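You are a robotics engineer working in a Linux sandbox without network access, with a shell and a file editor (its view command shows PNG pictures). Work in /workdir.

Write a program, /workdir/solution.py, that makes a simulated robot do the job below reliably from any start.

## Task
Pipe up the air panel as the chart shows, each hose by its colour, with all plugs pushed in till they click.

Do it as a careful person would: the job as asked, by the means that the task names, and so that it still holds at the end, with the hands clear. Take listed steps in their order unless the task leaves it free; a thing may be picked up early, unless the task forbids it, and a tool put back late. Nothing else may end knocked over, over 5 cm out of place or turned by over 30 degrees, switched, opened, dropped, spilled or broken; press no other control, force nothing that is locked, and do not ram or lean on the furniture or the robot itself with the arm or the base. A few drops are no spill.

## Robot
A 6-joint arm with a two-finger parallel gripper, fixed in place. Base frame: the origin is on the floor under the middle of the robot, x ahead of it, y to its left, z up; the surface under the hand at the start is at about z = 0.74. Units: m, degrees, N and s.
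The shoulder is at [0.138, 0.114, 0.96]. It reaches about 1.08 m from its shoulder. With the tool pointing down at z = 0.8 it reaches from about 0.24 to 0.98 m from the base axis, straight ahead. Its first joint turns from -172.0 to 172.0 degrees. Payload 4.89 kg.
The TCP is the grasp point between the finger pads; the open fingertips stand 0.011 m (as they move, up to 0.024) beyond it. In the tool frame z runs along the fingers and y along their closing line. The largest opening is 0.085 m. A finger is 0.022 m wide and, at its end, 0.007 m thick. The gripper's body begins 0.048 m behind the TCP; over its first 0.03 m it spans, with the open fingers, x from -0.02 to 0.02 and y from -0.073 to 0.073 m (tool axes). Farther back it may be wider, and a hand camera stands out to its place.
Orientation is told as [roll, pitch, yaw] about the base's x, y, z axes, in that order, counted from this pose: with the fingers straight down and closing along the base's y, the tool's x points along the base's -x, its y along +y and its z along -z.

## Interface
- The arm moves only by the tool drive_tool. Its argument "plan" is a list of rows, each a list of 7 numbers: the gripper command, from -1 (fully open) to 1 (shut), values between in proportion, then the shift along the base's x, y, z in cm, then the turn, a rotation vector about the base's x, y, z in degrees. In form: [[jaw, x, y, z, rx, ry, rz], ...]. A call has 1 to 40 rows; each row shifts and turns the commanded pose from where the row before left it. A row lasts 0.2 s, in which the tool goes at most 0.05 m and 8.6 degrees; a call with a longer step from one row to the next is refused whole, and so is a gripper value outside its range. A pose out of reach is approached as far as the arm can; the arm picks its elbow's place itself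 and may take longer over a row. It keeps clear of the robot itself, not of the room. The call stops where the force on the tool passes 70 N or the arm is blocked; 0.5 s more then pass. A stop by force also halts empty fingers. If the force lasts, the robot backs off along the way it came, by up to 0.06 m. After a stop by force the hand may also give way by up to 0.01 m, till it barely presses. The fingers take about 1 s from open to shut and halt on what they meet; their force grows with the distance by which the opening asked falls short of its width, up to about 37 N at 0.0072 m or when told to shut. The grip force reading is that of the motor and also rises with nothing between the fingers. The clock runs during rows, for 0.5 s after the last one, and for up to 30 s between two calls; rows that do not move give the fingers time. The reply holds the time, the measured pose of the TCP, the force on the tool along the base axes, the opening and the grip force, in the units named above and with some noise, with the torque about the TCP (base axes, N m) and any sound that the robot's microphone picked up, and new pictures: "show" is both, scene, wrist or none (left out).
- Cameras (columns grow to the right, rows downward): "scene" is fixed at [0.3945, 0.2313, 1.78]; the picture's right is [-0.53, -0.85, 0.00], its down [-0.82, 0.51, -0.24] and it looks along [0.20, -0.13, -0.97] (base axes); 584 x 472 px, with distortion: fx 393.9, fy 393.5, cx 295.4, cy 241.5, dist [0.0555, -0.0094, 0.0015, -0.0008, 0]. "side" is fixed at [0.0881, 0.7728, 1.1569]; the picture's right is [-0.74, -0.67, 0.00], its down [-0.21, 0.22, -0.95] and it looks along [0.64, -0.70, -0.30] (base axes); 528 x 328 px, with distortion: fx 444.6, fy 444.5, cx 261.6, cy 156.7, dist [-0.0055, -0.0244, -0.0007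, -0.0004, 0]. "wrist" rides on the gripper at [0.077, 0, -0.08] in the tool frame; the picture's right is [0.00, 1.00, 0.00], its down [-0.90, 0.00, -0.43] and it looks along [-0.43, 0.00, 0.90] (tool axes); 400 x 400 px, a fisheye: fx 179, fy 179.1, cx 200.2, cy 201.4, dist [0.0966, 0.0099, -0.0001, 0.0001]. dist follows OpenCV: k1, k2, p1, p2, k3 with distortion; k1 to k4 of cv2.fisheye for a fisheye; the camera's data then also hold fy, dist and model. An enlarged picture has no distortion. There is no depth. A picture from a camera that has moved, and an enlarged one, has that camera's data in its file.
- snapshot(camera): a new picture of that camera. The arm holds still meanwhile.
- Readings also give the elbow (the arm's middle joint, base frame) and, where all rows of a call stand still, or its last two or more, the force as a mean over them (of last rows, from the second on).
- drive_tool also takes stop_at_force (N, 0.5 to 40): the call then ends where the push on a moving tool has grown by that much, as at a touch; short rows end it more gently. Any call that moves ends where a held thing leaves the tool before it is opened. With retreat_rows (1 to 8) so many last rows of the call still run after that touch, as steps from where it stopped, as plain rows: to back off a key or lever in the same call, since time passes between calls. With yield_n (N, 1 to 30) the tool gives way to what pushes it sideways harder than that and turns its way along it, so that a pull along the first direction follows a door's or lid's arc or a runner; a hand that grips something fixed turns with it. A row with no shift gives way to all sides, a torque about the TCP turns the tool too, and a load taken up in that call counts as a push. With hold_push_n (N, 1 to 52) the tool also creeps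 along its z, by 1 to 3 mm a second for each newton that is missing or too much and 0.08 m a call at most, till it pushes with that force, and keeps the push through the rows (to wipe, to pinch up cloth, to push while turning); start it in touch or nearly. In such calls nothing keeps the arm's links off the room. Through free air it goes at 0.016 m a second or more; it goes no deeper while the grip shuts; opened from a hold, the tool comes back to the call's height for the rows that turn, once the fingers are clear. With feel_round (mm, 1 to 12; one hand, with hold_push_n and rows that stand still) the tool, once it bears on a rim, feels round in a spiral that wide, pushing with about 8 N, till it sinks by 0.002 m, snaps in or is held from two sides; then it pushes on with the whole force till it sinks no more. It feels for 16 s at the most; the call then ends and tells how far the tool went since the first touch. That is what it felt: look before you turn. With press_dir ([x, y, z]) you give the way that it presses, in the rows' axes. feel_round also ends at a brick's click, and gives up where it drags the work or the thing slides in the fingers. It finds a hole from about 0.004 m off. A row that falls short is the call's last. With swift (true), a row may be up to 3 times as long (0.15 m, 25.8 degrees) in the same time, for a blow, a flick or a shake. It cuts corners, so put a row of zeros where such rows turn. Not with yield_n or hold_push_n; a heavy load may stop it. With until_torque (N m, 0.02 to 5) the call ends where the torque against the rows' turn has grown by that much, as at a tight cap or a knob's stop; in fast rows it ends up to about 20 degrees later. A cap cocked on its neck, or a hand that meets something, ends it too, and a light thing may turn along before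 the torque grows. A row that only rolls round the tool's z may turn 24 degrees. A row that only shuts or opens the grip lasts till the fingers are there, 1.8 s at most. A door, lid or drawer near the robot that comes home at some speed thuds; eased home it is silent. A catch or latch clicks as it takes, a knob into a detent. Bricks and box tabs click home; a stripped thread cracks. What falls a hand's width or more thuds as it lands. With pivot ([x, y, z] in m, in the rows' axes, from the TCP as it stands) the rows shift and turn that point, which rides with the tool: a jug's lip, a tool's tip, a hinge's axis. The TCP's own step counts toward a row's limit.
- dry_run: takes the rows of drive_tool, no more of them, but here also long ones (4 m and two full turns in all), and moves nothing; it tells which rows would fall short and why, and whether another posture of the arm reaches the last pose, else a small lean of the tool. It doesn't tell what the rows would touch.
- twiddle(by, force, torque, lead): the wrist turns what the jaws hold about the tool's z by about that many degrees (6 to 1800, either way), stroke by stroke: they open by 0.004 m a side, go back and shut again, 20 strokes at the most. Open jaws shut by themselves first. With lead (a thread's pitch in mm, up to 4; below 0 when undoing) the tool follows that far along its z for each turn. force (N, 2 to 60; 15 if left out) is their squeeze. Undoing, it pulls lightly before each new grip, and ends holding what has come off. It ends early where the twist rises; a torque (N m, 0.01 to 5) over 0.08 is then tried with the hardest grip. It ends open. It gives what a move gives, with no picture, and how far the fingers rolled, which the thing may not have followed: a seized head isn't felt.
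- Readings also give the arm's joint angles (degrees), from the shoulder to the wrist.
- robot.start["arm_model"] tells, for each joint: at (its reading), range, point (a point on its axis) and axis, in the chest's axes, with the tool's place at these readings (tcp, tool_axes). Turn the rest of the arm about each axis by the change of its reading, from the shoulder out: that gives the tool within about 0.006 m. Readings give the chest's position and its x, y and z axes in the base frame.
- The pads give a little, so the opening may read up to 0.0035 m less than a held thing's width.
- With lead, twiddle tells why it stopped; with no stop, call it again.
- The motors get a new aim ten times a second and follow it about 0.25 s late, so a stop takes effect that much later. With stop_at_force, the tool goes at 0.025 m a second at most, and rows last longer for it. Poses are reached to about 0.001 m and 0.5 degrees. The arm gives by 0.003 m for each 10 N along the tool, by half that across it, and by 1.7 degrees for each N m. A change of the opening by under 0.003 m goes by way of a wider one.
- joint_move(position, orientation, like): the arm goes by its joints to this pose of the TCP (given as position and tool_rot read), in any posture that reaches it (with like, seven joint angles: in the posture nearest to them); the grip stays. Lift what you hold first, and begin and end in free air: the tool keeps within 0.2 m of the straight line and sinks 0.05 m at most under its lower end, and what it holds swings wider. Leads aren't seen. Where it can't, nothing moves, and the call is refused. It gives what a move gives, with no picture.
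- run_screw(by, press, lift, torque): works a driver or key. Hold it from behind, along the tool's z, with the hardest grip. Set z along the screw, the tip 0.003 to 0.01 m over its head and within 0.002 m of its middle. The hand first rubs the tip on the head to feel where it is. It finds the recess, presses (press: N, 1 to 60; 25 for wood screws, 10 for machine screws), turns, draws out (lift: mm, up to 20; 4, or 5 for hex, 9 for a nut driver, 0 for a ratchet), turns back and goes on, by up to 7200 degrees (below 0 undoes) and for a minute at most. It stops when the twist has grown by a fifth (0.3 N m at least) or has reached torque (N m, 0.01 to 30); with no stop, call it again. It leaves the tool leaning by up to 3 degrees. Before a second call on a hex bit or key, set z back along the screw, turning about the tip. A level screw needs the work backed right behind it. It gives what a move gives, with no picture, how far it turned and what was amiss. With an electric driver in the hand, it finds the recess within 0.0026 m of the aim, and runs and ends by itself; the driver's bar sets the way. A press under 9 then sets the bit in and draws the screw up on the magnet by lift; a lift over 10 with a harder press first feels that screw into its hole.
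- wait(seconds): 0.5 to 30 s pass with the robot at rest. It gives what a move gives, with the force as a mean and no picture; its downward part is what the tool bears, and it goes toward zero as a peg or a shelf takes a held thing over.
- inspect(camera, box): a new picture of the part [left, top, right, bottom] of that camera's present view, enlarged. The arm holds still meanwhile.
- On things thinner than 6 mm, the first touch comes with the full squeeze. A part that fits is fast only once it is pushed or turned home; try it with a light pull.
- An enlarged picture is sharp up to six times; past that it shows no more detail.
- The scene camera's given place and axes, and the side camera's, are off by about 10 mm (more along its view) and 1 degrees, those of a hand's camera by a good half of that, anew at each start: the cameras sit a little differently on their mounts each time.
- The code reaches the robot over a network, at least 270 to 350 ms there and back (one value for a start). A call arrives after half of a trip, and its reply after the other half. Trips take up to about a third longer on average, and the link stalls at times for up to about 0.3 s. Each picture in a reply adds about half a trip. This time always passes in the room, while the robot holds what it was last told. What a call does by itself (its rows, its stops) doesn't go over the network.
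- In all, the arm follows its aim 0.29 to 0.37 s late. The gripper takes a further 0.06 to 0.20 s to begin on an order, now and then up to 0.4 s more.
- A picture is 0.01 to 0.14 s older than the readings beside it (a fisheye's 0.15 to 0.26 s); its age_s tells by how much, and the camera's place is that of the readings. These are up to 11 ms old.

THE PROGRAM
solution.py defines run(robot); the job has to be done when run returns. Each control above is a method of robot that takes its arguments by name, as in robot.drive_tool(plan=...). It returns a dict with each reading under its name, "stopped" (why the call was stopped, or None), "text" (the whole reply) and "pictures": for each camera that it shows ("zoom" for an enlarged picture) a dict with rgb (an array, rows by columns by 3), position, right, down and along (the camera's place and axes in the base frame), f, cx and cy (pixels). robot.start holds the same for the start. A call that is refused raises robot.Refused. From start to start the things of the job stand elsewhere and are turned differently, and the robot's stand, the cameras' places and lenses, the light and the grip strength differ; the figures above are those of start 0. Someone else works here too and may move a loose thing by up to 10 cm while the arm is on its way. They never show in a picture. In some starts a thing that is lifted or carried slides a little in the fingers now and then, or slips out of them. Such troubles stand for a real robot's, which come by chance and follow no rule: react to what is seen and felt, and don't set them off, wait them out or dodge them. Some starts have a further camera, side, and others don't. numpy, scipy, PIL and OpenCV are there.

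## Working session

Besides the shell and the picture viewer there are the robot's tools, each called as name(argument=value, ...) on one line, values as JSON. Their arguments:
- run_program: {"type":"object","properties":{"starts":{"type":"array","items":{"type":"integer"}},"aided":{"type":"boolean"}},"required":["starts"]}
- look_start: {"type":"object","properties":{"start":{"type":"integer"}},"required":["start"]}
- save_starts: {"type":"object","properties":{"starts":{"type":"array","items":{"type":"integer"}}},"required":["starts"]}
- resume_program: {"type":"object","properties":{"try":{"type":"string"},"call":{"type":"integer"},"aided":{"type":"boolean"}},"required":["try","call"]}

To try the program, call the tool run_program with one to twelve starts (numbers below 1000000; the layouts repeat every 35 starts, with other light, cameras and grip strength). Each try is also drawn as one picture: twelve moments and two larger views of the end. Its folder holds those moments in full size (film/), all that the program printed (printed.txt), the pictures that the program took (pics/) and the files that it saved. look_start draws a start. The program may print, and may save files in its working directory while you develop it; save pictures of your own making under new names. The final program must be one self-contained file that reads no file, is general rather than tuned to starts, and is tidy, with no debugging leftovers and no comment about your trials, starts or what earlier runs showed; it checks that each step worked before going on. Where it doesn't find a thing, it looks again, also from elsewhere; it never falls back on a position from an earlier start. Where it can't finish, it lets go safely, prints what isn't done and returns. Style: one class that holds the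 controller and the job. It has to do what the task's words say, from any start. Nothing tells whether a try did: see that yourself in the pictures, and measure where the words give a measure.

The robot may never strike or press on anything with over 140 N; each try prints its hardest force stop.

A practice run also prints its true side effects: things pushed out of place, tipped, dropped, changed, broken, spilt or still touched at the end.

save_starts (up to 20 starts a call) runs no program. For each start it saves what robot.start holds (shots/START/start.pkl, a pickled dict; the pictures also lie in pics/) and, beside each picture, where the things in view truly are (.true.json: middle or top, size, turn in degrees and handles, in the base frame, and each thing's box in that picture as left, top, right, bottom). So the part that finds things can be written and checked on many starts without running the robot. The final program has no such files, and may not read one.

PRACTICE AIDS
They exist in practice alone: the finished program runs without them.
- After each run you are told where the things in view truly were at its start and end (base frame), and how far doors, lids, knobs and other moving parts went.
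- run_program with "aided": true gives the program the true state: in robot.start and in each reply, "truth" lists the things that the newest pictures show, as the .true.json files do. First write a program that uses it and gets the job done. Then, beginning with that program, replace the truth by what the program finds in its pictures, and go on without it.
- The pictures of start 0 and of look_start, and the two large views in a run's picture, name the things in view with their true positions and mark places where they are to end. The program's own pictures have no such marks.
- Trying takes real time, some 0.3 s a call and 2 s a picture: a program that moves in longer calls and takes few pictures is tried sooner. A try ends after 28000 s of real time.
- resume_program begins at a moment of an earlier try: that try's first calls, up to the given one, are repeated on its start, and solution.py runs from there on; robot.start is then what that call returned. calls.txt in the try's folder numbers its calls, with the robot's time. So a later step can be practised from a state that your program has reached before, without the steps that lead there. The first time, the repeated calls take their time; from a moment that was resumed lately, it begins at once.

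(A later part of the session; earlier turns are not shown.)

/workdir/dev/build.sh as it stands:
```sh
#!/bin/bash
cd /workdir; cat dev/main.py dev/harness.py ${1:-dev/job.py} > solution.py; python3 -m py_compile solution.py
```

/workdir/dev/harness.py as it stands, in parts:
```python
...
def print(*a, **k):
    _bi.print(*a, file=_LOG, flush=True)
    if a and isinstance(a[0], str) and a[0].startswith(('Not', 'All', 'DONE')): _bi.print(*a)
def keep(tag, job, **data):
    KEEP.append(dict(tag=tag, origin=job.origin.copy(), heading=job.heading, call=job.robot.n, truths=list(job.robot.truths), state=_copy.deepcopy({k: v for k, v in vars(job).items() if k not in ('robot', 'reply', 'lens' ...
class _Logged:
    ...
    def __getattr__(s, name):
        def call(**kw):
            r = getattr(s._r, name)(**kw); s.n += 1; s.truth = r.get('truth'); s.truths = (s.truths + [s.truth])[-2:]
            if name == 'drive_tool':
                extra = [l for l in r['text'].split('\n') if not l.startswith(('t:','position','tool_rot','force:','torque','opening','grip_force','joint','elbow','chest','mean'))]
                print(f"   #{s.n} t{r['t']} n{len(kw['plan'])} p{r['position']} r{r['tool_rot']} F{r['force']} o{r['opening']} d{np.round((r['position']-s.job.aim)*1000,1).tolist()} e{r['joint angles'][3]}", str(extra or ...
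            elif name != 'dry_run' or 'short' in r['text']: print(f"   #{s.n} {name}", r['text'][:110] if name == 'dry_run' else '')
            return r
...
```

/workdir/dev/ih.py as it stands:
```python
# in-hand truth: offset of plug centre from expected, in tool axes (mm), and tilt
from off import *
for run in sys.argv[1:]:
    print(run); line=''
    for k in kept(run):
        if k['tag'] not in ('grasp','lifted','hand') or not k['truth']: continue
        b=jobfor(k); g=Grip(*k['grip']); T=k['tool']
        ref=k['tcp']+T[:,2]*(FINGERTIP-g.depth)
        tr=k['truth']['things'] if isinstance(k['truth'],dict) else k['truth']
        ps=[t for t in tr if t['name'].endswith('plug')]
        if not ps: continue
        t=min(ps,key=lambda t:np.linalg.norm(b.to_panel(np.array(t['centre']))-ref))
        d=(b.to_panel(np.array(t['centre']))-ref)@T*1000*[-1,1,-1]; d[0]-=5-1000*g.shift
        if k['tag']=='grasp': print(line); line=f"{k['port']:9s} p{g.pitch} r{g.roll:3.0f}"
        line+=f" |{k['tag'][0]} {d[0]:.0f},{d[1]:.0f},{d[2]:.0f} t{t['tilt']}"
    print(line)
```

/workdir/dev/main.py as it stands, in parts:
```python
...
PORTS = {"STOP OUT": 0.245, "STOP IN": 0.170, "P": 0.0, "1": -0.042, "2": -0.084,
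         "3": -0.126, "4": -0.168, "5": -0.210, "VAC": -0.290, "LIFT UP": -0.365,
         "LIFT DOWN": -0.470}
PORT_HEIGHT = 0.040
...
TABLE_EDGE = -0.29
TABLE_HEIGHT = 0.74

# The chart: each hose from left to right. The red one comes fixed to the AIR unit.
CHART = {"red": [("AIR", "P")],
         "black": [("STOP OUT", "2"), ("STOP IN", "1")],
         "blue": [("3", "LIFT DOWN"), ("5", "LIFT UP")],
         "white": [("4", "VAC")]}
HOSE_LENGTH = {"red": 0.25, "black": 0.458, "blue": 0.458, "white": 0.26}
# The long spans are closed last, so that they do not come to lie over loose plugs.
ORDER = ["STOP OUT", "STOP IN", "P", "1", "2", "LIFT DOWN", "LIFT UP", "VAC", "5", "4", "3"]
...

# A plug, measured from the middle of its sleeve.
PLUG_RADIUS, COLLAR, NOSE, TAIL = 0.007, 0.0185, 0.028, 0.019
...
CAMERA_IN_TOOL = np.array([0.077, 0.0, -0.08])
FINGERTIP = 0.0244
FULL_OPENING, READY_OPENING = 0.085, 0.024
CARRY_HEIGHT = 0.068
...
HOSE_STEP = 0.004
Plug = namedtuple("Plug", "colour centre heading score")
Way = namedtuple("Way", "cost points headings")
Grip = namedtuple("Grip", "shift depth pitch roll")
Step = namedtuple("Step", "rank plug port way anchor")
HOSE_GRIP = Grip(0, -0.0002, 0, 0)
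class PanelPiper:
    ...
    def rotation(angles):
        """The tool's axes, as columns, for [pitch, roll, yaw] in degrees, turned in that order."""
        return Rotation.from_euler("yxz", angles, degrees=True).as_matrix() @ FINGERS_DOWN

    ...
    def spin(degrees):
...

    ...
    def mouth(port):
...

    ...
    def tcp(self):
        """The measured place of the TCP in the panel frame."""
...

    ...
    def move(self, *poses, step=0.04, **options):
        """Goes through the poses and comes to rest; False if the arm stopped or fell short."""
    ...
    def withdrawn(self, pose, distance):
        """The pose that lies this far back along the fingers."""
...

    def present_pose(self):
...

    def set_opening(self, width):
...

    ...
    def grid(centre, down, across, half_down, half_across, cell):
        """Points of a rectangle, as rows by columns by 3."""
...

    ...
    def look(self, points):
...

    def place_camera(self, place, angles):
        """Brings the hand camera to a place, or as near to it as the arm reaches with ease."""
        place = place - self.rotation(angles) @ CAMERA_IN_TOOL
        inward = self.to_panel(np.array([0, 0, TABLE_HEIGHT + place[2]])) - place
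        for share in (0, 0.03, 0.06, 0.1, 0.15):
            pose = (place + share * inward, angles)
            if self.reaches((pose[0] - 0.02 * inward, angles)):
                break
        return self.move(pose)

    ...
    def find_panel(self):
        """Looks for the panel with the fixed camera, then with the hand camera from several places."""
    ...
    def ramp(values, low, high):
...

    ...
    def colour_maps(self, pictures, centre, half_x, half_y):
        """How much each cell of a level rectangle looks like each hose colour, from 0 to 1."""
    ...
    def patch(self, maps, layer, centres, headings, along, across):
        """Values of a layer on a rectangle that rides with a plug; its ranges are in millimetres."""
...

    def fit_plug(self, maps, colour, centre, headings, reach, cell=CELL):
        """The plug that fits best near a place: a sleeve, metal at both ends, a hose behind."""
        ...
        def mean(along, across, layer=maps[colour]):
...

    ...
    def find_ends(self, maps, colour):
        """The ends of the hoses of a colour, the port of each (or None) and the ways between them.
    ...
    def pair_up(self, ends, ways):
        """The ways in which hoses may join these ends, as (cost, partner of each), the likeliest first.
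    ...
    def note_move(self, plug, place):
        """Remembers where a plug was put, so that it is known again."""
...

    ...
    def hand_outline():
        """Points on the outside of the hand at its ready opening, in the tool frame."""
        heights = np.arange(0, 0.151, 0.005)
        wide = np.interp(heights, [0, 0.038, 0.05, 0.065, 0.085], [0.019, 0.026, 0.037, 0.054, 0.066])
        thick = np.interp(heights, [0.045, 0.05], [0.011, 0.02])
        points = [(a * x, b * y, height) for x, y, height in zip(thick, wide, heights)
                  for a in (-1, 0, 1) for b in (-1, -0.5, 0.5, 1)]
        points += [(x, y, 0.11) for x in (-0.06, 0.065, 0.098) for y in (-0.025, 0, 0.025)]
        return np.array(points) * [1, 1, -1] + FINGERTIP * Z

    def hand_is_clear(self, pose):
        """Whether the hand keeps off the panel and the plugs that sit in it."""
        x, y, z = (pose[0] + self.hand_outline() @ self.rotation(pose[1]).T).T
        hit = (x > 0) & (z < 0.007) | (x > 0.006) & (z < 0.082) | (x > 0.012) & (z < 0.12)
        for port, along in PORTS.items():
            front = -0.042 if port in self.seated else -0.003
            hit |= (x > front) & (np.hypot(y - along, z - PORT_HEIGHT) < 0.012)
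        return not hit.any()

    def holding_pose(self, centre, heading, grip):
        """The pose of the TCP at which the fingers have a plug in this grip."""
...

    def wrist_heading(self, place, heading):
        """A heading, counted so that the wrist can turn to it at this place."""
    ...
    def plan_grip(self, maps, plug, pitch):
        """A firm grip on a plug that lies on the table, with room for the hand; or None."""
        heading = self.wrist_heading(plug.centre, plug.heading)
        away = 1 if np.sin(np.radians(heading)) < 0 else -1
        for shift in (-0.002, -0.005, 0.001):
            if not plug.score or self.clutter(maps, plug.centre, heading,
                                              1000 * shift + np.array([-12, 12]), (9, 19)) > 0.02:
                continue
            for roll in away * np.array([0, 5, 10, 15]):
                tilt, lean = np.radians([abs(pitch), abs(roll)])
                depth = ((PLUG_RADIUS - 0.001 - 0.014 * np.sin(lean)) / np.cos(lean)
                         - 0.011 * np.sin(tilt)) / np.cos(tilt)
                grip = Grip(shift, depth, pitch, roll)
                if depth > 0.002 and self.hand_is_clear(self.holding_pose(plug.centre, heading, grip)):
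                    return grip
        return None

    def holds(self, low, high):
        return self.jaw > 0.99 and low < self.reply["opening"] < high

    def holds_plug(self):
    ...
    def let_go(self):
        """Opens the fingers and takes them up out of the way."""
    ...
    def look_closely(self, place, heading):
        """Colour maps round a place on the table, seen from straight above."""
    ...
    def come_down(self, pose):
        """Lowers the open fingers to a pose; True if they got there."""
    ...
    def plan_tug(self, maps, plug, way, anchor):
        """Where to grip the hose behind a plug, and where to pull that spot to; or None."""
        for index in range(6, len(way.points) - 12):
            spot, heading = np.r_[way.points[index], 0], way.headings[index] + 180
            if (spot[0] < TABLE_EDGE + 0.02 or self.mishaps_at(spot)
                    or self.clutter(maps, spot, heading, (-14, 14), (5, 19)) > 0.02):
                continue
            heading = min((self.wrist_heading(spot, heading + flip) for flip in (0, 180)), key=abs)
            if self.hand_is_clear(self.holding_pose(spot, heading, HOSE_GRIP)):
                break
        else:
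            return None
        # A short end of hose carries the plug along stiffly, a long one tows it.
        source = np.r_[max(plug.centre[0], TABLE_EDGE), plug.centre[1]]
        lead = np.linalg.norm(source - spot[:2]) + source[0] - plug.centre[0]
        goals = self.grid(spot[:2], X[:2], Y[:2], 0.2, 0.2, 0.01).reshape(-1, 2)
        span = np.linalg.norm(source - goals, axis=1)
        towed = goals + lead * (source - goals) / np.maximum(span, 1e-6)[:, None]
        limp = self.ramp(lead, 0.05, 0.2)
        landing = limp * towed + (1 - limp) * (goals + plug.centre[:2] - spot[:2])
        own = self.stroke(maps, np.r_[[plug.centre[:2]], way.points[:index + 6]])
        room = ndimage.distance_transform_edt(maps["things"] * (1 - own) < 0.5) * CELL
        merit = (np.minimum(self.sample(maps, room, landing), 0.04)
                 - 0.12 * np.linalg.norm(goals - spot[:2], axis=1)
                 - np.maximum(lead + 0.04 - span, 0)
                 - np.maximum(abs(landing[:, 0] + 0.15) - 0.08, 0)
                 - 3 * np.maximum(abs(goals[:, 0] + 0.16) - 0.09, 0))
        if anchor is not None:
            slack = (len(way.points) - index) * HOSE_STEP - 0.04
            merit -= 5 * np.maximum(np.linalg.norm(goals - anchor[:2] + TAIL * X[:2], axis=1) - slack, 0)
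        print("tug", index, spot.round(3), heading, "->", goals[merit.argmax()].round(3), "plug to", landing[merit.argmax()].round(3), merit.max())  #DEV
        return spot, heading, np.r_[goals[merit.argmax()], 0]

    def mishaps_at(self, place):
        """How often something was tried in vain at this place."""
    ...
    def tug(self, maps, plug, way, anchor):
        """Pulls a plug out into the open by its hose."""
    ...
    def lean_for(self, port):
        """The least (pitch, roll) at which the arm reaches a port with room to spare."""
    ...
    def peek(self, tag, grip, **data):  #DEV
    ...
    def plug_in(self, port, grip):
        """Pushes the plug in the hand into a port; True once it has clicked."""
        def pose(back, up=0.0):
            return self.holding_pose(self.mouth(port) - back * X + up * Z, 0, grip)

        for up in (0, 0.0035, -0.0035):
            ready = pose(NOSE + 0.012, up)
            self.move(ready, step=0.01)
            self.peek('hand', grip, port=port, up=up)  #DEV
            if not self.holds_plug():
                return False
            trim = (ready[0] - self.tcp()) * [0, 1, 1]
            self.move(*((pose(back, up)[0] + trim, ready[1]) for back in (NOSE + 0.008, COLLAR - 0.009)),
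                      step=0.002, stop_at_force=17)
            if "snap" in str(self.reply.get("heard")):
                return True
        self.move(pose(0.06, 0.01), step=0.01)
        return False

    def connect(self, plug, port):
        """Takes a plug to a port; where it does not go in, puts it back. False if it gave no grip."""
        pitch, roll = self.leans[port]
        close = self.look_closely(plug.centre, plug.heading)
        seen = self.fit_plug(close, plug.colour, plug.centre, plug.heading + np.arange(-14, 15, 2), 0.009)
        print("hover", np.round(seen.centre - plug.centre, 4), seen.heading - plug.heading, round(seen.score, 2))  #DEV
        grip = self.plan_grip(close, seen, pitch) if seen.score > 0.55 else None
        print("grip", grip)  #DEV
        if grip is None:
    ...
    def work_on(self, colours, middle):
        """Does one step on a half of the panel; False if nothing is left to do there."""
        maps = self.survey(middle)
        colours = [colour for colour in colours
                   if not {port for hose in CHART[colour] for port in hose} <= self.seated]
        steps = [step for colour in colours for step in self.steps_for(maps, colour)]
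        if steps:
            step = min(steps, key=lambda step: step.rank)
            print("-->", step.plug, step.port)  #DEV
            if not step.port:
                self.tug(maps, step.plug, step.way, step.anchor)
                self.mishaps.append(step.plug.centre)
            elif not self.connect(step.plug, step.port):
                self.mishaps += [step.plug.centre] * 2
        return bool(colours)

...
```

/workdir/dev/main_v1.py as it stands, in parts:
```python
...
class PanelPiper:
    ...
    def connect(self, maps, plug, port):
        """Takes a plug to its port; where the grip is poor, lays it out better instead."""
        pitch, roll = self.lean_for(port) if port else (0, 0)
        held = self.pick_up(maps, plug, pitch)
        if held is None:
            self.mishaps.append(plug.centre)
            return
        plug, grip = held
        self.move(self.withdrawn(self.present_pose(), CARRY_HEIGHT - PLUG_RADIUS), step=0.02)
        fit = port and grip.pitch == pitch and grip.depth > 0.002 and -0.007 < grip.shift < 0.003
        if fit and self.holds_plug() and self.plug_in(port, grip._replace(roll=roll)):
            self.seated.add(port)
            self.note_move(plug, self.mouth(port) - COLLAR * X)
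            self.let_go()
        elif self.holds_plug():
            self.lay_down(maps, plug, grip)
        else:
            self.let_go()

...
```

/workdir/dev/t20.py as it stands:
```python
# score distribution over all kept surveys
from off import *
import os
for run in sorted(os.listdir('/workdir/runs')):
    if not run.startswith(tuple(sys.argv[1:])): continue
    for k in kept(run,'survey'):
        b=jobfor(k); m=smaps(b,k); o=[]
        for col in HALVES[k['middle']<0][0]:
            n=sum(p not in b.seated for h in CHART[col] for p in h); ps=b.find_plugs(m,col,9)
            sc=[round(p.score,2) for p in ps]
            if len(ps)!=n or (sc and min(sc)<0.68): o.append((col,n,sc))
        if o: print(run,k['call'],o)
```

```bash
cd /workdir/dev; cp main.py main_v2.py; python3 - <<'E'
s=open('main.py').read()
def sub(a,b):
    global s
    assert s.count(a)==1,(s.count(a),a); s=s.replace(a,b)
def span(a,b,new):
    global s
    i=s.index(a); j=s.index(b,i) if b else len(s); s=s[:i]+new+s[j:]
sub('TABLE_HEIGHT = 0.74\n','''TABLE_HEIGHT = 0.74
# A wall stands to the right of the table; the forearm clears it with the wrist left of this.
RIGHT_LIMIT = -0.54
''')
span('# The long spans are closed','# A plug, measured','''COLOURS = {port: colour for colour, hoses in CHART.items() for hose in hoses for port in hose}
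# The long spans are closed last, so that they do not come to lie over loose plugs.
ORDER = ["STOP OUT", "STOP IN", "P", "LIFT DOWN", "LIFT UP", "VAC", "1", "2", "5", "4", "3"]
Half = namedtuple("Half", "colours middle")
LEFT, RIGHT = Half(("black", "red"), 0.12), Half(("blue", "white"), -0.31)
STAGES = [(LEFT, ORDER[:3]), (RIGHT, ORDER[:6])] + 4 * [(LEFT, ORDER), (RIGHT, ORDER)]

''')
sub('0.085, 0.024','0.085, 0.021')
sub('[0.019, 0.026, 0.037, 0.054, 0.066]','[0.018, 0.025, 0.037, 0.054, 0.066]')
sub('''        place = place - self.rotation(angles) @ CAMERA_IN_TOOL
''','''        place = np.maximum(place - self.rotation(angles) @ CAMERA_IN_TOOL, [-np.inf, RIGHT_LIMIT, 0])
''')
sub('''keeps off the panel and the plugs that sit in it."""''','''keeps off the panel and the plugs in it, and the arm off the wall."""''')
sub('''        return not hit.any()
''','''        return not hit.any() and self.withdrawn(pose, 0.2)[0][1] > RIGHT_LIMIT
''')
sub('''        for shift in (-0.002, -0.005, 0.001):
            if not plug.score or self.clutter(maps, plug.centre, heading,
                                              1000 * shift + np.array([-12, 12]), (9, 19)) > 0.02:
                continue
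''','''        shifts = {shift: self.clutter(maps, plug.centre, heading, 1000 * shift + np.array([-11, 11]), (9, 15))
                  for shift in (-0.002, -0.005, 0.001)}
        for shift in sorted(shifts, key=shifts.get):
            if not plug.score or shifts[shift] > 0.025:
                break
''')
sub("0.014 * np.sin(lean)","0.0125 * np.sin(lean)")
sub('''    def holds(self, low, high):''','''    def grip_as_taken(self, centre, heading, grip):
        """The grip that the fingers really have, from where the arm stood when they shut."""
        _, aside, along = self.rotation([grip.pitch, grip.roll, heading]).T
        shift, behind, _ = np.linalg.solve(np.c_[self.spin(heading) @ X, -along, aside], self.tcp() - centre)
        return grip._replace(shift=shift, depth=FINGERTIP - behind)

    def holds(self, low, high):''')
span('''        for index in range(6, len(way.points) - 12):''','''        # A short end''','''        spots = []
        for index in range(6, len(way.points) - 10):
            spot = np.r_[way.points[index], 0]
            heading = min((self.wrist_heading(spot, way.headings[index] + flip) for flip in (0, 180)), key=abs)
            clutter = self.clutter(maps, spot, heading, (-12, 12), (5, 17))
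            if (spot[0] > TABLE_EDGE + 0.015 and clutter < 0.2
                    and self.hand_is_clear(self.holding_pose(spot, heading, HOSE_GRIP))):
                spots.append((index * HOSE_STEP + 2 * clutter + 0.1 * self.mishaps_at(spot), index, spot, heading))
        if not spots:
            return None
        _, index, spot, heading = min(spots)
''')
sub('''                 - 3 * np.maximum(abs(goals[:, 0] + 0.16) - 0.09, 0))
''','''                 - 3 * np.maximum(abs(goals[:, 0] + 0.17) - 0.09, 0))
        merit[goals[:, 1] < RIGHT_LIMIT + 0.02] = -np.inf
''')
span('''    def connect(self''',None,'''    def set_down(self, place, heading, grip):
        """Lays the plug in the hand, if there still is one, on the table and lets go."""
        pose = self.holding_pose(place, heading, grip)
        if self.holds_plug():
            print("put back")  #DEV
            here, angles = self.present_pose()
            above = self.withdrawn(pose, CARRY_HEIGHT - place[2])
            self.move((np.r_[min(here[0], -0.06), here[1], above[0][2]], angles), above, pose,
                      step=0.005, stop_at_force=6)
        self.let_go()

    def connect(self, plug, port):
        """Takes a plug to a port; where it does not go in, puts it back."""
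        pitch, roll = self.leans[port]
        close = self.look_closely(plug.centre, plug.heading)
        seen = self.fit_plug(close, plug.colour, plug.centre, plug.heading + np.arange(-14, 15, 2), 0.009)
        print("hover", np.round(seen.centre - plug.centre, 4), seen.heading - plug.heading, round(seen.score, 2))  #DEV
        grip = self.plan_grip(close, seen, pitch) if seen.score > 0.5 else None
        print("grip", grip)  #DEV
        heading = self.wrist_heading(seen.centre, seen.heading)
        if grip and self.come_down(self.holding_pose(seen.centre, heading, grip)):
            self.set_opening(0)
        if not self.holds_plug():
            self.mishaps.append(plug.centre)
            self.let_go()
            return
        grip = self.grip_as_taken(seen.centre, heading, grip)
        self.peek('grasp', grip, port=port)  #DEV
        # A plug whose nose lies under a hose is drawn out before it is lifted.
        places = [seen.centre + 0.002 * Z]
        behind = places[0] - 0.035 * self.spin(heading) @ X
        if (self.clutter(close, seen.centre, heading, (10, 36), (9, 15)) > 0.02 and behind[0] > TABLE_EDGE + 0.015
                and self.hand_is_clear(self.holding_pose(behind, heading, grip))):
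            print("retreat")  #DEV
            places.append(behind)
        route = [self.holding_pose(place, heading, grip) for place in places]
        route.append(self.withdrawn(route[-1], CARRY_HEIGHT - PLUG_RADIUS))
        leaning = grip._replace(roll=roll)
        route += [self.holding_pose(self.mouth(port) - back * X + up * Z, 0, leaning)
                  for back, up in ((0.08, CARRY_HEIGHT - PORT_HEIGHT), (0.055, 0.008))]
        if self.move(*route, step=0.02, stop_at_force=6) and self.plug_in(port, leaning):
            self.note_move(plug, self.mouth(port) - COLLAR * X)
            self.let_go()
        else:
            self.set_down(places[-1], heading, grip)

    def press_home(self, port, gap):
        """Takes hold of a plug that stands out of its port, and plugs it in anew."""
        grip = Grip(-0.002, 0.008, *self.leans[port])
        if self.come_down(self.holding_pose(self.mouth(port) - (COLLAR + gap) * X, 0, grip)):
            self.set_opening(0)
        if self.holds_plug() and not self.plug_in(port, grip):
            self.set_down(np.array([-0.12, PORTS[port], 0.01]), 0, grip._replace(roll=0))
        else:
            self.let_go()

    # --------------------------------------------------------------- the job

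    def survey(self, middle):
        """Pictures of one half of the table."""
        self.place_camera(np.array([-0.19, middle, 0.38]), [0, 0, 0])
        pictures = [self.look(self.grid(np.array([-0.14, middle + side, 0.0]), X, Y, 0.18, 0.18, 0.18))
                    for side in (-0.175, 0.175)]
        keep('survey', self, pictures=pictures, middle=middle)  #DEV
        return pictures

    def check_seats(self, pictures, middle, ports):
        """Strikes off the ports whose plug has come out; gives the gaps of those that hang half out."""
        maps = self.colour_maps(pictures, np.array([-0.03, middle, PORT_HEIGHT]), 0.04, 0.37)
        backs = np.arange(0.018, 0.046, 0.001)
        gaps = {}
        for port in self.seated.intersection(ports):
            axis = np.c_[-backs, np.full(len(backs), PORTS[port])]
            sleeve = np.mean([self.patch(maps, maps[COLOURS[port]], axis, 0, (0, 0), across).mean(axis=-1)
                              for across in ((-6, -4), (4, 6))], axis=0)
            shown = sleeve[:6].mean()
            gap = backs[np.argmax(np.r_[sleeve[:-1], 0] < 0.6 * shown)] - (COLLAR + 0.0095)
            if shown < 0.3 or gap > 0.0035:
                print("seat", port, round(shown, 2), round(gap, 4))  #DEV
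                self.seated.remove(port)
                if shown >= 0.3:
                    gaps[port] = gap
        return gaps

    def steps_for(self, maps, colour, due):
        """What can be done next with the hoses of a colour, for the ports that are due."""
        mate = {a: b for hose in CHART[colour] for a, b in (hose, hose[::-1])}
        ends, ports, ways = self.find_ends(maps, colour)
        print(colour, [(port or np.round(p.centre[:2], 3).tolist(), round(p.heading), round(p.score, 2)) for p, port in zip(ends, ports)])  #DEV
        if not ends:
            return []
        loose = [end for end, port in enumerate(ports) if not port]
        free = [port for port in mate if port not in ports]
        readings = []
        for cost, partners in self.pair_up(ends, ways):
            wanted = [mate.get(ports[partner]) for partner in partners]
            if all(want in ([None, port] if port else [None, *free]) for want, port in zip(wanted, ports)):
                readings.append((cost, partners, {(end, port) for end in loose for port in free
                                                  if port == wanted[end] or not wanted[end] and mate[port] in free}))
        print("ways", [(round(c, 1), w) for c, w, _ in readings])  #DEV
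        least, partners, _ = readings[0]
        sure = set.intersection(*(moves for cost, _, moves in readings if cost < least + 8))
        steps = []
        for end in loose:
            plug, partner = ends[end], partners[end]
            way = ways[end][partner]
            if ways[partner][end].cost < way.cost:
                way = Way(0, ways[partner][end].points[::-1], ways[partner][end].headings[::-1] + 180)
            anchor = ends[partner].centre if ports[partner] else None
            mishaps = self.mishaps_at(plug.centre)
            at_edge = self.ramp(-plug.centre[0], -TABLE_EDGE - 0.045, -TABLE_EDGE - 0.01)
            rank = 2 * mishaps - 14 * at_edge
            goals = [port for other, port in sorted(sure) if other == end]
            if not goals and set(free) & set(due):
                steps.append(Step(rank + 30, plug, None, way, anchor))
            for port in (port for port in goals if port in due or at_edge > 0.5):
                bend = way.headings[-1] - way.headings[0] + plug.heading - ends[partner].heading
                loop = colour != "red" and (bend > 0) != (PORTS[port] > PORTS[mate[port]])
                if mishaps < 2 and self.plan_grip(maps, plug, self.leans[port][0]):
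                    steps.append(Step(rank + ORDER.index(port) + 0.6 * loop, plug, port, way, anchor))
                else:
                    steps.append(Step(rank + ORDER.index(port) + 3.5, plug, None, way, anchor))
        return steps

    def work_on(self, half, due):
        """Fills the ports of one half that are due; True if a first look shows them all filled."""
        ports = [port for port in ORDER if COLOURS[port] in half.colours]
        in_vain = 0
        for count in range(14):
            middle = half.middle + (0, 0.07, -0.07)[in_vain // 2 % 3]
            pictures = self.survey(middle)
            gaps = self.check_seats(pictures, middle, ports)
            for port, gap in gaps.items():
                self.press_home(port, gap)
            if gaps:
                continue
            if self.seated.issuperset(set(ports) & set(due)):
                return count == 0
            maps = self.colour_maps(pictures, np.array([-0.17, middle, PLUG_RADIUS]), 0.21, 0.37)
            colours = sorted({COLOURS[port] for port in ports if port not in self.seated})
            steps = [step for colour in colours for step in self.steps_for(maps, colour, due)]
            filled = len(self.seated)
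            if steps:
                step = min(steps, key=lambda step: step.rank)
                print("-->", step.plug, step.port)  #DEV
                if step.port:
                    self.connect(step.plug, step.port)
                else:
                    self.tug(maps, step.plug, step.way, step.anchor)
                self.mishaps.append(step.plug.centre)
            in_vain = 0 if len(self.seated) > filled else in_vain + 1
            if in_vain == 6:
                break
        return False

    def fill_ports(self):
        """Works through the stages, until both halves are seen to be done with nothing touched since."""
        settled = 0
        for half, due in STAGES:
            untouched = self.work_on(half, due)
            settled = settled + 1 if untouched and due is ORDER else 0
            if settled == 2 or settled and self.seated.issuperset(ORDER):
                return

    def pipe_up(self):
        """Does the job, and tells what is left undone."""
        try:
            self.set_opening(READY_OPENING)
            if self.find_panel():
                self.leans = {port: self.lean_for(port) for port in PORTS}
                self.fill_ports()
        except self.robot.Refused as refusal:
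            print(f"A call was refused: {refusal}")
            here, angles = self.present_pose()
            if self.jaw > 0.99:
                self.move((np.r_[here[:2], FINGERTIP], angles), step=0.005, stop_at_force=6)
            self.let_go()
        missing = [port for port in ORDER if port not in self.seated]
        print(f"Not done: no hose in {', '.join(missing)}." if missing else "All hoses are plugged in.")
''')
sub('''            if "snap" in str(self.reply.get("heard")):
                return True''','''            if "snap" in str(self.reply.get("heard")):
                self.seated.add(port)
                return True''')
sub('''            self.move(ready, step=0.01)
''','''            self.move(ready, step=0.005, stop_at_force=17)
''')
sub('''            self.mishaps.append(plug.centre)
            self.let_go()
            return
''','''            self.mishaps.append(plug.centre)
            return self.let_go()
''')
sub('''                self.mishaps.append(step.plug.centre)
            in_vain = 0 if len(self.seated) > filled else in_vain + 1
''','''                if len(self.seated) == filled:
                    self.mishaps.append(step.plug.centre)
            in_vain = 0 if len(self.seated) > filled else in_vain + 1
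''')
sub('''        settled = 0
        for half, due in STAGES:
            untouched = self.work_on(half, due)
            settled = settled + 1 if untouched and due is ORDER else 0
            if settled == 2 or settled and self.seated.issuperset(ORDER):
                return
''','''        for half, due in STAGES:
            if self.work_on(half, due) and self.seated.issuperset(ORDER):
                return
''')
open('main.py','w').write(s)
h=open('harness.py').read()
h=h.replace("""d{np.round((r['position']-s.job.aim)*1000,1).tolist()} ""","").replace("'chest','mean'","'chest','mean','hardest','stops so'")
open('harness.py','w').write(h)
E
sed -i "s/HALVES\[k\['middle'\]<0\]\[0\]/(LEFT,RIGHT)[k['middle']<0][0]/" t20.py
cat > lg.sh <<'E'
#!/bin/bash
# compact log: decisions + calls that stopped / heard (clean snaps, hovers and plug lists hidden unless $3)
grep -vE "^   #[0-9]+ (inspect|dry_run|t.* e[0-9.]+ $)" /workdir/runs/$1/log.txt | grep -vE "${3:-^(black|blue|white|red|ways|hover|calib)|^grip Grip|heard: snap}" | sed -e 's/np.float64(\([^)]*\))/\1/g' -e 's/Plug(colour=//; s/centre=array//; s/, score=/ s/; s/heading=//; s/, *0.007\]/]/' -e 's/the force on the tool changed by as much.*/force/' -e 's/\(\.[0-9]\{3\}\)[0-9]*/\1/g' -e 's/ r\[[^]]*\]//; s/ e[0-9.]* / /' | cut -c1-${2:-150}
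E
./build.sh
```

```text
(no output)
```

run_program(starts=[25,8,31,3,4,18], aided=true)

```text
start 25: the program ran to its end; ended at 639 s after 304 calls; force stops 0; side effects: none; picture: runs/015_start25/film.png
truly, at the start (base frame, m): black air hose middle [0.626, 0.589, 0.742]; black hose plug middle [0.564, 0.466, 0.747], turned -4.0 degrees; black hose plug middle [0.618, 0.451, 0.747], turned -2.0 degrees; black air hose middle [0.639, 0.49, 0.743]; black hose plug middle [0.637, 0.351, 0.747], turned 18.0 degrees; black hose plug middle [0.691, 0.366, 0.747], turned 27.0 degrees; blue air hose middle [0.615, -0.165, 0.742]; blue hose plug middle [0.629, -0.027, 0.747], turned 176.0 degrees; blue hose plug middle [0.683, -0.044, 0.747], turned 172.0 degrees; white air hose middle [0.678, 0.199, 0.743]; white hose plug middle [0.673, 0.286, 0.747], turned -57.0 degrees; white hose plug middle [0.727, 0.271, 0.747], turned -32.0 degrees; blue air hose middle [0.723, -0.01, 0.742]; blue hose plug middle [0.643, 0.103, 0.747], turned -143.0 degrees; blue hose plug middle [0.695, 0.125, 0.747], turned -147.0 degrees; red air hose middle [0.735, 0.321, 0.749]
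truly, at the end (base frame, m): black air hose middle [0.649, 0.389, 0.755]; black hose plug middle [0.774, 0.283, 0.78], turned -100.0 degrees; black hose plug middle [0.774, 0.495, 0.78], turned 100.0 degrees; black air hose middle [0.668, 0.408, 0.761]; black hose plug middle [0.774, 0.241, 0.78], turned 94.0 degrees; black hose plug middle [0.774, 0.57, 0.78], turned -91.0 degrees; blue air hose middle [0.674, 0.027, 0.763]; blue hose plug middle [0.774, 0.199, 0.78], turned 93.0 degrees; blue hose plug middle [0.774, -0.145, 0.78], turned 91.0 degrees; white air hose middle [0.71, 0.097, 0.766]; white hose plug middle [0.774, 0.035, 0.78], turned 65.0 degrees; white hose plug middle [0.774, 0.157, 0.78], turned -90.0 degrees; blue air hose middle [0.657, 0.03, 0.758]; blue hose plug middle [0.774, -0.04, 0.78], turned -44.0 degrees; blue hose plug middle [0.774, 0.115, 0.78], turned -160.0 degrees; red air hose middle [0.719, 0.361, 0.762]
All hoses are plugged in.

start 8: the program ran to its end; ended at 663 s after 310 calls; force stops 0; side effects: none; picture: runs/015_start8/film.png
truly, at the start (base frame, m): black air hose middle [0.689, 0.528, 0.742]; black hose plug middle [0.658, 0.388, 0.747], turned 0.0 degrees; black hose plug middle [0.714, 0.397, 0.747], turned 33.0 degrees; black air hose middle [0.768, 0.597, 0.742]; black hose plug middle [0.748, 0.47, 0.747], turned 14.0 degrees; black hose plug middle [0.803, 0.454, 0.747], turned -180.0 degrees; blue air hose middle [0.632, -0.044, 0.742]; blue hose plug middle [0.666, 0.091, 0.747], turned 154.0 degrees; blue hose plug middle [0.717, 0.066, 0.747], turned 154.0 degrees; white air hose middle [0.752, 0.222, 0.743]; white hose plug middle [0.694, 0.287, 0.747], turned -12.0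 degrees; white hose plug middle [0.745, 0.309, 0.747], turned -29.0 degrees; blue air hose middle [0.81, -0.155, 0.742]; blue hose plug middle [0.785, -0.019, 0.747], turned -171.0 degrees; blue hose plug middle [0.841, -0.02, 0.747], turned -172.0 degrees; red air hose middle [0.807, 0.335, 0.748]
truly, at the end (base frame, m): black air hose middle [0.77, 0.407, 0.76]; black hose plug middle [0.874, 0.241, 0.78], turned -85.0 degrees; black hose plug middle [0.874, 0.57, 0.78], turned -91.0 degrees; black air hose middle [0.75, 0.392, 0.755]; black hose plug middle [0.874, 0.283, 0.78], turned -91.0 degrees; black hose plug middle [0.874, 0.495, 0.78], turned -91.0 degrees; blue air hose middle [0.744, 0.037, 0.757]; blue hose plug middle [0.874, 0.115, 0.78], turned 93.0 degrees; blue hose plug middle [0.874, -0.04, 0.78], turned 91.0 degrees; white air hose middle [0.796, 0.095, 0.767]; white hose plug middle [0.874, 0.157, 0.78], turned 87.0 degrees; white hose plug middle [0.874, 0.035, 0.78], turned -94.0 degrees; blue air hose middle [0.773, 0.027, 0.765]; blue hose plug middle [0.874, 0.199, 0.78], turned 85.0 degrees; blue hose plug middle [0.874, -0.145, 0.78], turned -91.0 degrees; red air hose middle [0.818, 0.366, 0.763]
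All hoses are plugged in.

start 31: the program ran to its end; ended at 1326 s after 680 calls; force stops 0; side effects: none; picture: runs/015_start31/film.png
truly, at the start (base frame, m): black air hose middle [0.683, 0.551, 0.742]; black hose plug middle [0.635, 0.421, 0.747], turned -1.0 degrees; black hose plug middle [0.69, 0.412, 0.747], turned 1.0 degrees; black air hose middle [0.811, 0.585, 0.742]; black hose plug middle [0.805, 0.447, 0.747], turned 17.0 degrees; black hose plug middle [0.86, 0.455, 0.747], turned 19.0 degrees; blue air hose middle [0.628, -0.154, 0.742]; blue hose plug middle [0.639, -0.016, 0.747], turned 166.0 degrees; blue hose plug middle [0.693, -0.032, 0.747], turned 169.0 degrees; white air hose middle [0.724, 0.246, 0.743]; white hose plug middle [0.725, 0.333, 0.747], turned -72.0 degrees; white hose plug middle [0.778, 0.315, 0.747], turned -137.0 degrees; blue air hose middle [0.765, -0.151, 0.742]; blue hose plug middle [0.802, -0.017, 0.747], turned 163.0 degrees; blue hose plug middle [0.852, -0.043, 0.747], turned 162.0 degrees; red air hose middle [0.839, 0.307, 0.749]
truly, at the end (base frame, m): black air hose middle [0.794, 0.405, 0.768]; black hose plug middle [0.874, 0.57, 0.78], turned -90.0 degrees; black hose plug middle [0.874, 0.241, 0.78], turned 91.0 degrees; black air hose middle [0.801, 0.566, 0.749]; black hose plug middle [0.874, 0.495, 0.78], turned -90.0 degrees; black hose plug middle [0.859, 0.438, 0.747], turned 22.0 degrees; blue air hose middle [0.808, 0.026, 0.767]; blue hose plug middle [0.874, -0.145, 0.78], turned 94.0 degrees; blue hose plug middle [0.874, 0.199, 0.78], turned -88.0 degrees; white air hose middle [0.798, 0.096, 0.761]; white hose plug middle [0.874, 0.157, 0.78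], turned 89.0 degrees; white hose plug middle [0.874, 0.035, 0.78], turned 90.0 degrees; blue air hose middle [0.831, 0.0, 0.764]; blue hose plug middle [0.874, 0.115, 0.78], turned 90.0 degrees; blue hose plug middle [0.874, -0.04, 0.78], turned 89.0 degrees; red air hose middle [0.818, 0.355, 0.757]
Not done: no hose in 1.

start 3: the program ran to its end; ended at 621 s after 268 calls; force stops 0; side effects: none; picture: runs/015_start3/film.png
truly, at the start (base frame, m): black air hose middle [0.63, 0.57, 0.743]; black hose plug middle [0.637, 0.43, 0.747], turned 35.0 degrees; black hose plug middle [0.693, 0.447, 0.747], turned -44.0 degrees; black air hose middle [0.692, 0.455, 0.742]; black hose plug middle [0.633, 0.329, 0.747], turned 3.0 degrees; black hose plug middle [0.687, 0.316, 0.747], turned 8.0 degrees; blue air hose middle [0.599, -0.094, 0.742]; blue hose plug middle [0.568, 0.041, 0.747], turned -168.0 degrees; blue hose plug middle [0.624, 0.042, 0.747], turned -169.0 degrees; white air hose middle [0.604, 0.151, 0.743]; white hose plug middle [0.587, 0.237, 0.747], turned -60.0 degrees; white hose plug middle [0.642, 0.23, 0.747], turned -125.0 degrees; blue air hose middle [0.694, -0.212, 0.742]; blue hose plug middle [0.683, -0.074, 0.747], turned -176.0 degrees; blue hose plug middle [0.739, -0.081, 0.747], turned -177.0 degrees; red air hose middle [0.751, 0.249, 0.751]
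truly, at the end (base frame, m): black air hose middle [0.65, 0.338, 0.756]; black hose plug middle [0.774, 0.233, 0.78], turned -92.0 degrees; black hose plug middle [0.774, 0.445, 0.78], turned -85.0 degrees; black air hose middle [0.67, 0.355, 0.762]; black hose plug middle [0.774, 0.191, 0.78], turned 84.0 degrees; black hose plug middle [0.774, 0.52, 0.78], turned -57.0 degrees; blue air hose middle [0.674, -0.023, 0.76]; blue hose plug middle [0.774, 0.149, 0.78], turned -84.0 degrees; blue hose plug middle [0.774, -0.195, 0.78], turned 97.0 degrees; white air hose middle [0.697, 0.045, 0.765]; white hose plug middle [0.774, 0.107, 0.78], turned 87.0 degrees; white hose plug middle [0.774, -0.015, 0.78], turned -73.0 degrees; blue air hose middle [0.644, -0.011, 0.757]; blue hose plug middle [0.774, 0.065, 0.78], turned 92.0 degrees; blue hose plug middle [0.774, -0.09, 0.78], turned -92.0 degrees; red air hose middle [0.766, 0.292, 0.757]
All hoses are plugged in.

start 4: the program ran to its end; ended at 810 s after 367 calls; force stops 0; side effects: none; picture: runs/015_start4/film.png
truly, at the start (base frame, m): black air hose middle [0.554, 0.494, 0.742]; black hose plug middle [0.518, 0.36, 0.747], turned 4.0 degrees; black hose plug middle [0.574, 0.357, 0.747], turned 6.0 degrees; black air hose middle [0.707, 0.596, 0.742]; black hose plug middle [0.659, 0.466, 0.747], turned -1.0 degrees; black hose plug middle [0.714, 0.458, 0.747], turned 1.0 degrees; blue air hose middle [0.478, -0.049, 0.742]; blue hose plug middle [0.507, 0.087, 0.747], turned 157.0 degrees; blue hose plug middle [0.558, 0.064, 0.747], turned 157.0 degrees; white air hose middle [0.524, 0.166, 0.743]; white hose plug middle [0.525, 0.253, 0.747], turned -73.0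 degrees; white hose plug middle [0.578, 0.234, 0.747], turned -139.0 degrees; blue air hose middle [0.596, -0.016, 0.742]; blue hose plug middle [0.657, 0.109, 0.747], turned 154.0 degrees; blue hose plug middle [0.701, 0.074, 0.747], turned 151.0 degrees; red air hose middle [0.661, 0.347, 0.746]
truly, at the end (base frame, m): black air hose middle [0.619, 0.405, 0.761]; black hose plug middle [0.724, 0.241, 0.78], turned -91.0 degrees; black hose plug middle [0.724, 0.57, 0.78], turned 92.0 degrees; black air hose middle [0.617, 0.392, 0.757]; black hose plug middle [0.724, 0.495, 0.78], turned 88.0 degrees; black hose plug middle [0.724, 0.283, 0.78], turned 87.0 degrees; blue air hose middle [0.624, 0.027, 0.761]; blue hose plug middle [0.724, 0.199, 0.78], turned 93.0 degrees; blue hose plug middle [0.724, -0.145, 0.78], turned 90.0 degrees; white air hose middle [0.646, 0.096, 0.766]; white hose plug middle [0.724, 0.157, 0.78], turned 91.0 degrees; white hose plug middle [0.724, 0.035, 0.78], turned -92.0 degrees; blue air hose middle [0.606, 0.03, 0.759]; blue hose plug middle [0.724, -0.04, 0.78], turned -84.0 degrees; blue hose plug middle [0.724, 0.115, 0.78], turned 98.0 degrees; red air hose middle [0.669, 0.366, 0.756]
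All hoses are plugged in.

start 18: the program ran to its end; ended at 1674 s after 753 calls; force stops 0; side effects: none; picture: runs/015_start18/film.png
truly, at the start (base frame, m): black air hose middle [0.67, 0.729, 0.743]; black hose plug middle [0.68, 0.59, 0.747], turned 28.0 degrees; black hose plug middle [0.733, 0.606, 0.747], turned -120.0 degrees; black air hose middle [0.727, 0.582, 0.742]; black hose plug middle [0.642, 0.473, 0.747], turned -14.0 degrees; black hose plug middle [0.692, 0.448, 0.747], turned -7.0 degrees; blue air hose middle [0.526, 0.071, 0.742]; blue hose plug middle [0.547, 0.208, 0.747], turned 162.0 degrees; blue hose plug middle [0.6, 0.189, 0.747], turned 171.0 degrees; white air hose middle [0.588, 0.231, 0.743]; white hose plug middle [0.554, 0.297, 0.747], turned -26.0 degrees; white hose plug middle [0.609, 0.295, 0.747], turned -162.0 degrees; blue air hose middle [0.755, -0.055, 0.742]; blue hose plug middle [0.695, 0.058, 0.747], turned -138.0 degrees; blue hose plug middle [0.743, 0.088, 0.747], turned -141.0 degrees; red air hose middle [0.716, 0.438, 0.746]
truly, at the end (base frame, m): black air hose middle [0.639, 0.542, 0.753]; black hose plug middle [0.774, 0.595, 0.78], turned -90.0 degrees; black hose plug middle [0.677, 0.664, 0.749], turned 123.0 degrees; black air hose middle [0.696, 0.625, 0.761]; black hose plug middle [0.77, 0.669, 0.78], turned -90.0 degrees; black hose plug middle [0.675, 0.531, 0.747], turned -123.0 degrees; blue air hose middle [0.677, 0.122, 0.764]; blue hose plug middle [0.774, 0.299, 0.78], turned 91.0 degrees; blue hose plug middle [0.774, -0.045, 0.78], turned -94.0 degrees; white air hose middle [0.707, 0.193, 0.769]; white hose plug middle [0.774, 0.257, 0.78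], turned 80.0 degrees; white hose plug middle [0.774, 0.135, 0.78], turned 137.0 degrees; blue air hose middle [0.647, 0.159, 0.757]; blue hose plug middle [0.774, 0.215, 0.78], turned -91.0 degrees; blue hose plug middle [0.774, 0.06, 0.78], turned -92.0 degrees; red air hose middle [0.719, 0.463, 0.757]
Not done: no hose in STOP OUT, 1, 2.
```

```bash
cd /workdir/dev; ./lg.sh 015_start31 120 | head -40; echo ======; ./lg.sh 015_start18 120 | head -48
```

```text
--> 'black', ([-0.251,  0.101]), -98.0 s0.961) STOP OUT
--> 'black', ([-0.083,  0.126]), -80.0 s0.810) STOP IN
--> 'red', ([-0.081, -0.149]), -98.0 s0.981) P
--> 'blue', ([-0.249, -0.346]), 76.0 s0.999) LIFT DOWN
--> 'blue', ([-0.037, -0.372]), 64.0 s0.999) LIFT UP
grip None
--> 'blue', ([-0.086, -0.346]), 64.0 s0.995) LIFT UP
--> 'white', ([-0.109, -0.011]), 70.0 s0.857) VAC
retreat
--> 'blue', ([-0.036, -0.372]), 62.0 s0.999) None
tug 7 [-0.06  -0.415  0.   ] 58.999 -> [-0.16  -0.385] plug to [-0.136 -0.342] 0.027
   #167 t360.5 n32 p[0.727, -0.060, 0.768] F[-0.1, 0.7, 1.5] o0.003 ["stopped in row 32: force
--> 'blue', ([-0.143, -0.336]), 90.0 s1.0) None
tug 20 [-0.151 -0.438  0.   ] 79.999 -> [-0.081 -0.478] plug to [-0.09  -0.379] 0.030
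   #181 t392.8 n26 p[0.806, -0.154, 0.768] F[-0.6, 0.4, 1.0] o0.003 ["stopped in row 26: force
--> 'blue', ([-0.114, -0.38 ]), 108.0 s0.980) None
tug 8 [-0.102 -0.433  0.   ] -78.0 -> [-0.112 -0.483] plug to [-0.124 -0.43 ] 0.030
--> 'blue', ([-0.104, -0.365]), 106.0 s0.884) None
tug 11 [-0.082 -0.428  0.   ] -69.000 -> [-0.202 -0.478] plug to [-0.217 -0.416] 0.024
   #207 t453.5 n37 p[0.685, -0.154, 0.767] F[0.1, 1.0, 0.5] o0.003 ["stopped in row 36: force
--> 'blue', ([-0.2  , -0.407]), 90.0 s0.995) None
tug 22 [-0.172 -0.512  0.   ] -59.999 -> [-0.092 -0.512] plug to [-0.14  -0.418] 0.030
--> 'blue', ([-0.168, -0.434]), 132.0 s0.970) None
tug 13 [-0.121 -0.492  0.   ] -53.000 -> [-0.161 -0.312] plug to [-0.201 -0.276] 0.017
   #233 t518.1 n17 p[0.767, -0.169, 0.767] F[0.1, -0.5, 1.1] o0.021 ["stopped in row 17: force
--> 'black', ([-0.194,  0.13 ]), -104.0 s0.966) 2
--> 'black', ([-0.028,  0.134]), -74.0 s0.804) None
tug 27 [-0.075  0.256  0.   ] -63.999 -> [-0.215  0.266] plug to [-0.136  0.169] 0.023
--> 'black', ([-0.028,  0.134]), -74.0 s0.788) None
tug 31 [-0.083  0.27   0.   ] -58.999 -> [-0.233  0.27 ] plug to [-0.135  0.169] 0.022
--> 'black', ([-0.027,  0.133]), -74.0 s0.743) None
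tug 35 [-0.091  0.283  0.   ] -59.999 -> [-0.161  0.413] plug to [-0.092  0.265] 0.021
--> 'black', ([-0.028,  0.134]), -76.0 s0.781) None
tug 39 [-0.098  0.297  0.   ] -59.999 -> [-0.168  0.407] plug to [-0.089  0.248] 0.016
--> 'black', ([-0.028,  0.135]), -74.0 s0.740) None
tug 44 [-0.108  0.313  0.   ] -59.999 -> [-0.218  0.283] plug to [-0.067  0.161] 0.008
--> 'black', ([-0.028,  0.134]), -74.0 s0.731) None
tug 27 [-0.075  0.256  0.   ] -63.999 -> [-0.215  0.266] plug to [-0.136  0.169] 0.023
--> 'blue', ([-0.155, -0.423]), 122.0 s0.893) None
tug 18 [-0.094 -0.492  0.   ] -40.000 -> [-0.174 -0.292] plug to [-0.214 -0.268] 0.014
======
--> 'black', ([-0.108,  0.171]), 98.0 s0.631) STOP OUT
grip None
--> 'black', ([-0.143,  0.052]), -120.0 s0.920) STOP OUT
--> 'red', ([-0.085, -0.109]), -94.0 s0.978) P
--> 'black', ([-0.048,  0.227]), -80.0 s0.774) None
tug 8 [-0.061  0.28   0.   ] -75.0 -> [-0.181  0.27 ] plug to [-0.167  0.218] 0.025
--> 'black', ([-0.048,  0.227]), -80.0 s0.786) None
tug 12 [-0.066  0.296  0.   ] -65.0 -> [-0.186  0.256] plug to [-0.161  0.195] 0.024
--> 'black', ([-0.047,  0.226]), -80.0 s0.796) None
tug 17 [-0.073  0.313  0.   ] -70.0 -> [-0.143  0.393] plug to [-0.112  0.308] 0.024
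--> 'black', ([-0.108,  0.17 ]), -76.0 s0.707) None
tug 6 [-0.121  0.21   0.   ] -73.999 -> [-0.171  0.23 ] plug to [-0.158  0.19 ] 0.033
--> 'black', ([-0.16 ,  0.189]), -72.0 s0.792) STOP IN
--> 'blue', ([-0.188, -0.241]), 70.0 s1.0) LIFT DOWN
retreat
--> 'blue', ([-0.041, -0.343]), 122.0 s0.995) LIFT UP
--> 'white', ([-0.176, -0.133]), 90.0 s0.752) VAC
--> 'black', ([-0.073,  0.269]), 158.0 s0.564) None
tug 18 [-0.12  0.29  0.  ] -5.000 -> [-0.14  0.34] plug to [-0.093  0.319] 0.033
--> 'black', ([ 0.027, -0.006,  0.007     ]), 363.0 s0.0) None
tug 17 [-0.063 -0.016  0.   ] 2.999 -> [-0.153  0.014] plug to [-0.063  0.018] 0.018
--> 'black', ([-0.073,  0.27 ]), 158.0 s0.559) None
tug 22 [-0.138  0.292  0.   ] -3.0 -> [-0.158  0.342] plug to [-0.095  0.317] 0.033
--> 'black', ([ 0.009 , -0.168,  0.007     ]), 271.0 s0.0) None
tug 54 [-0.079 -0.018  0.   ] -20.999 -> [-0.179  0.052] plug to [-0.07  -0.084] 0.025
--> 'black', ([-0.094,  0.276]), 164.0 s0.599) None
tug 43 [-0.063  0.184  0.   ] -5.999 -> [-0.093  0.054] plug to [-0.114  0.148] 0.023
   #274 t559.2 n37 p[0.720, 0.591, 0.780] F[2.4, 1.1, -2.3] o0.002 ["stopped in row 10: force
--> 'black', ([-0.029,  0.252,  0.007     ]), -15.0 s0.0) None
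tug 26 [-0.148  0.28   0.   ] 5.000 -> [-0.178  0.37 ] plug to [-0.07  0.32] 0.028
   #288 t585.6 n6 p[0.639, 0.702, 0.874] F[0.0, 0.5, 0.0] o0.020 ['out of reach, approached as far as the arm can: row 2
   #290 t588.0 n4 p[0.638, 0.701, 0.886] F[0.4, 0.5, 0.2] o0.020 ['out of reach, approached as far as the arm can: row 1
--> 'blue', ([-0.088, -0.35 ]), 52.0 s0.998) 5
retreat
--> 'white', ([-0.172, -0.194]), 102.0 s0.807) 4
put back
--> 'blue', ([-0.247, -0.226]), 90.0 s1.0) 3
--> 'white', ([-0.169, -0.193]), 94.0 s0.683) 4
--> 'black', ([-0.097,  0.275]), -8.0 s0.601) 2
--> 'black', ([-0.111,  0.012,  0.007     ]), -103.0 s0.0) None
tug 12 [-0.094  0.082  0.   ] 72.0 -> [-0.134  0.122] plug to [-0.147  0.053] 0.033
seat STOP OUT 0.8 0.017
--> 'black', ([-0.149,  0.051]), -122.0 s0.882) STOP OUT
   #418 t896.2 n6 p[0.727, 0.664, 0.800] F[-3.6, 0.5, -0.9] o0.013 ["stopped in row 4: force
   #420 t898.8 n27 p[0.727, 0.664, 0.799] F[-4.7, -0.9, 0.9] o0.013 ["stopped in row 6: force
   #421 t900.4 n5 p[0.727, 0.664, 0.8] F[-1.4, -0.4, 1.5] o0.013 ["stopped in row 4: force
   #423 t903.0 n25 p[0.727, 0.665, 0.799] F[-3.8, -0.3, 0.6] o0.013 ["stopped in row 6: force
   #424 t904.6 n6 p[0.727, 0.665, 0.797] F[-3.0, 0.0, 0.1] o0.013 ["stopped in row 4: force
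```

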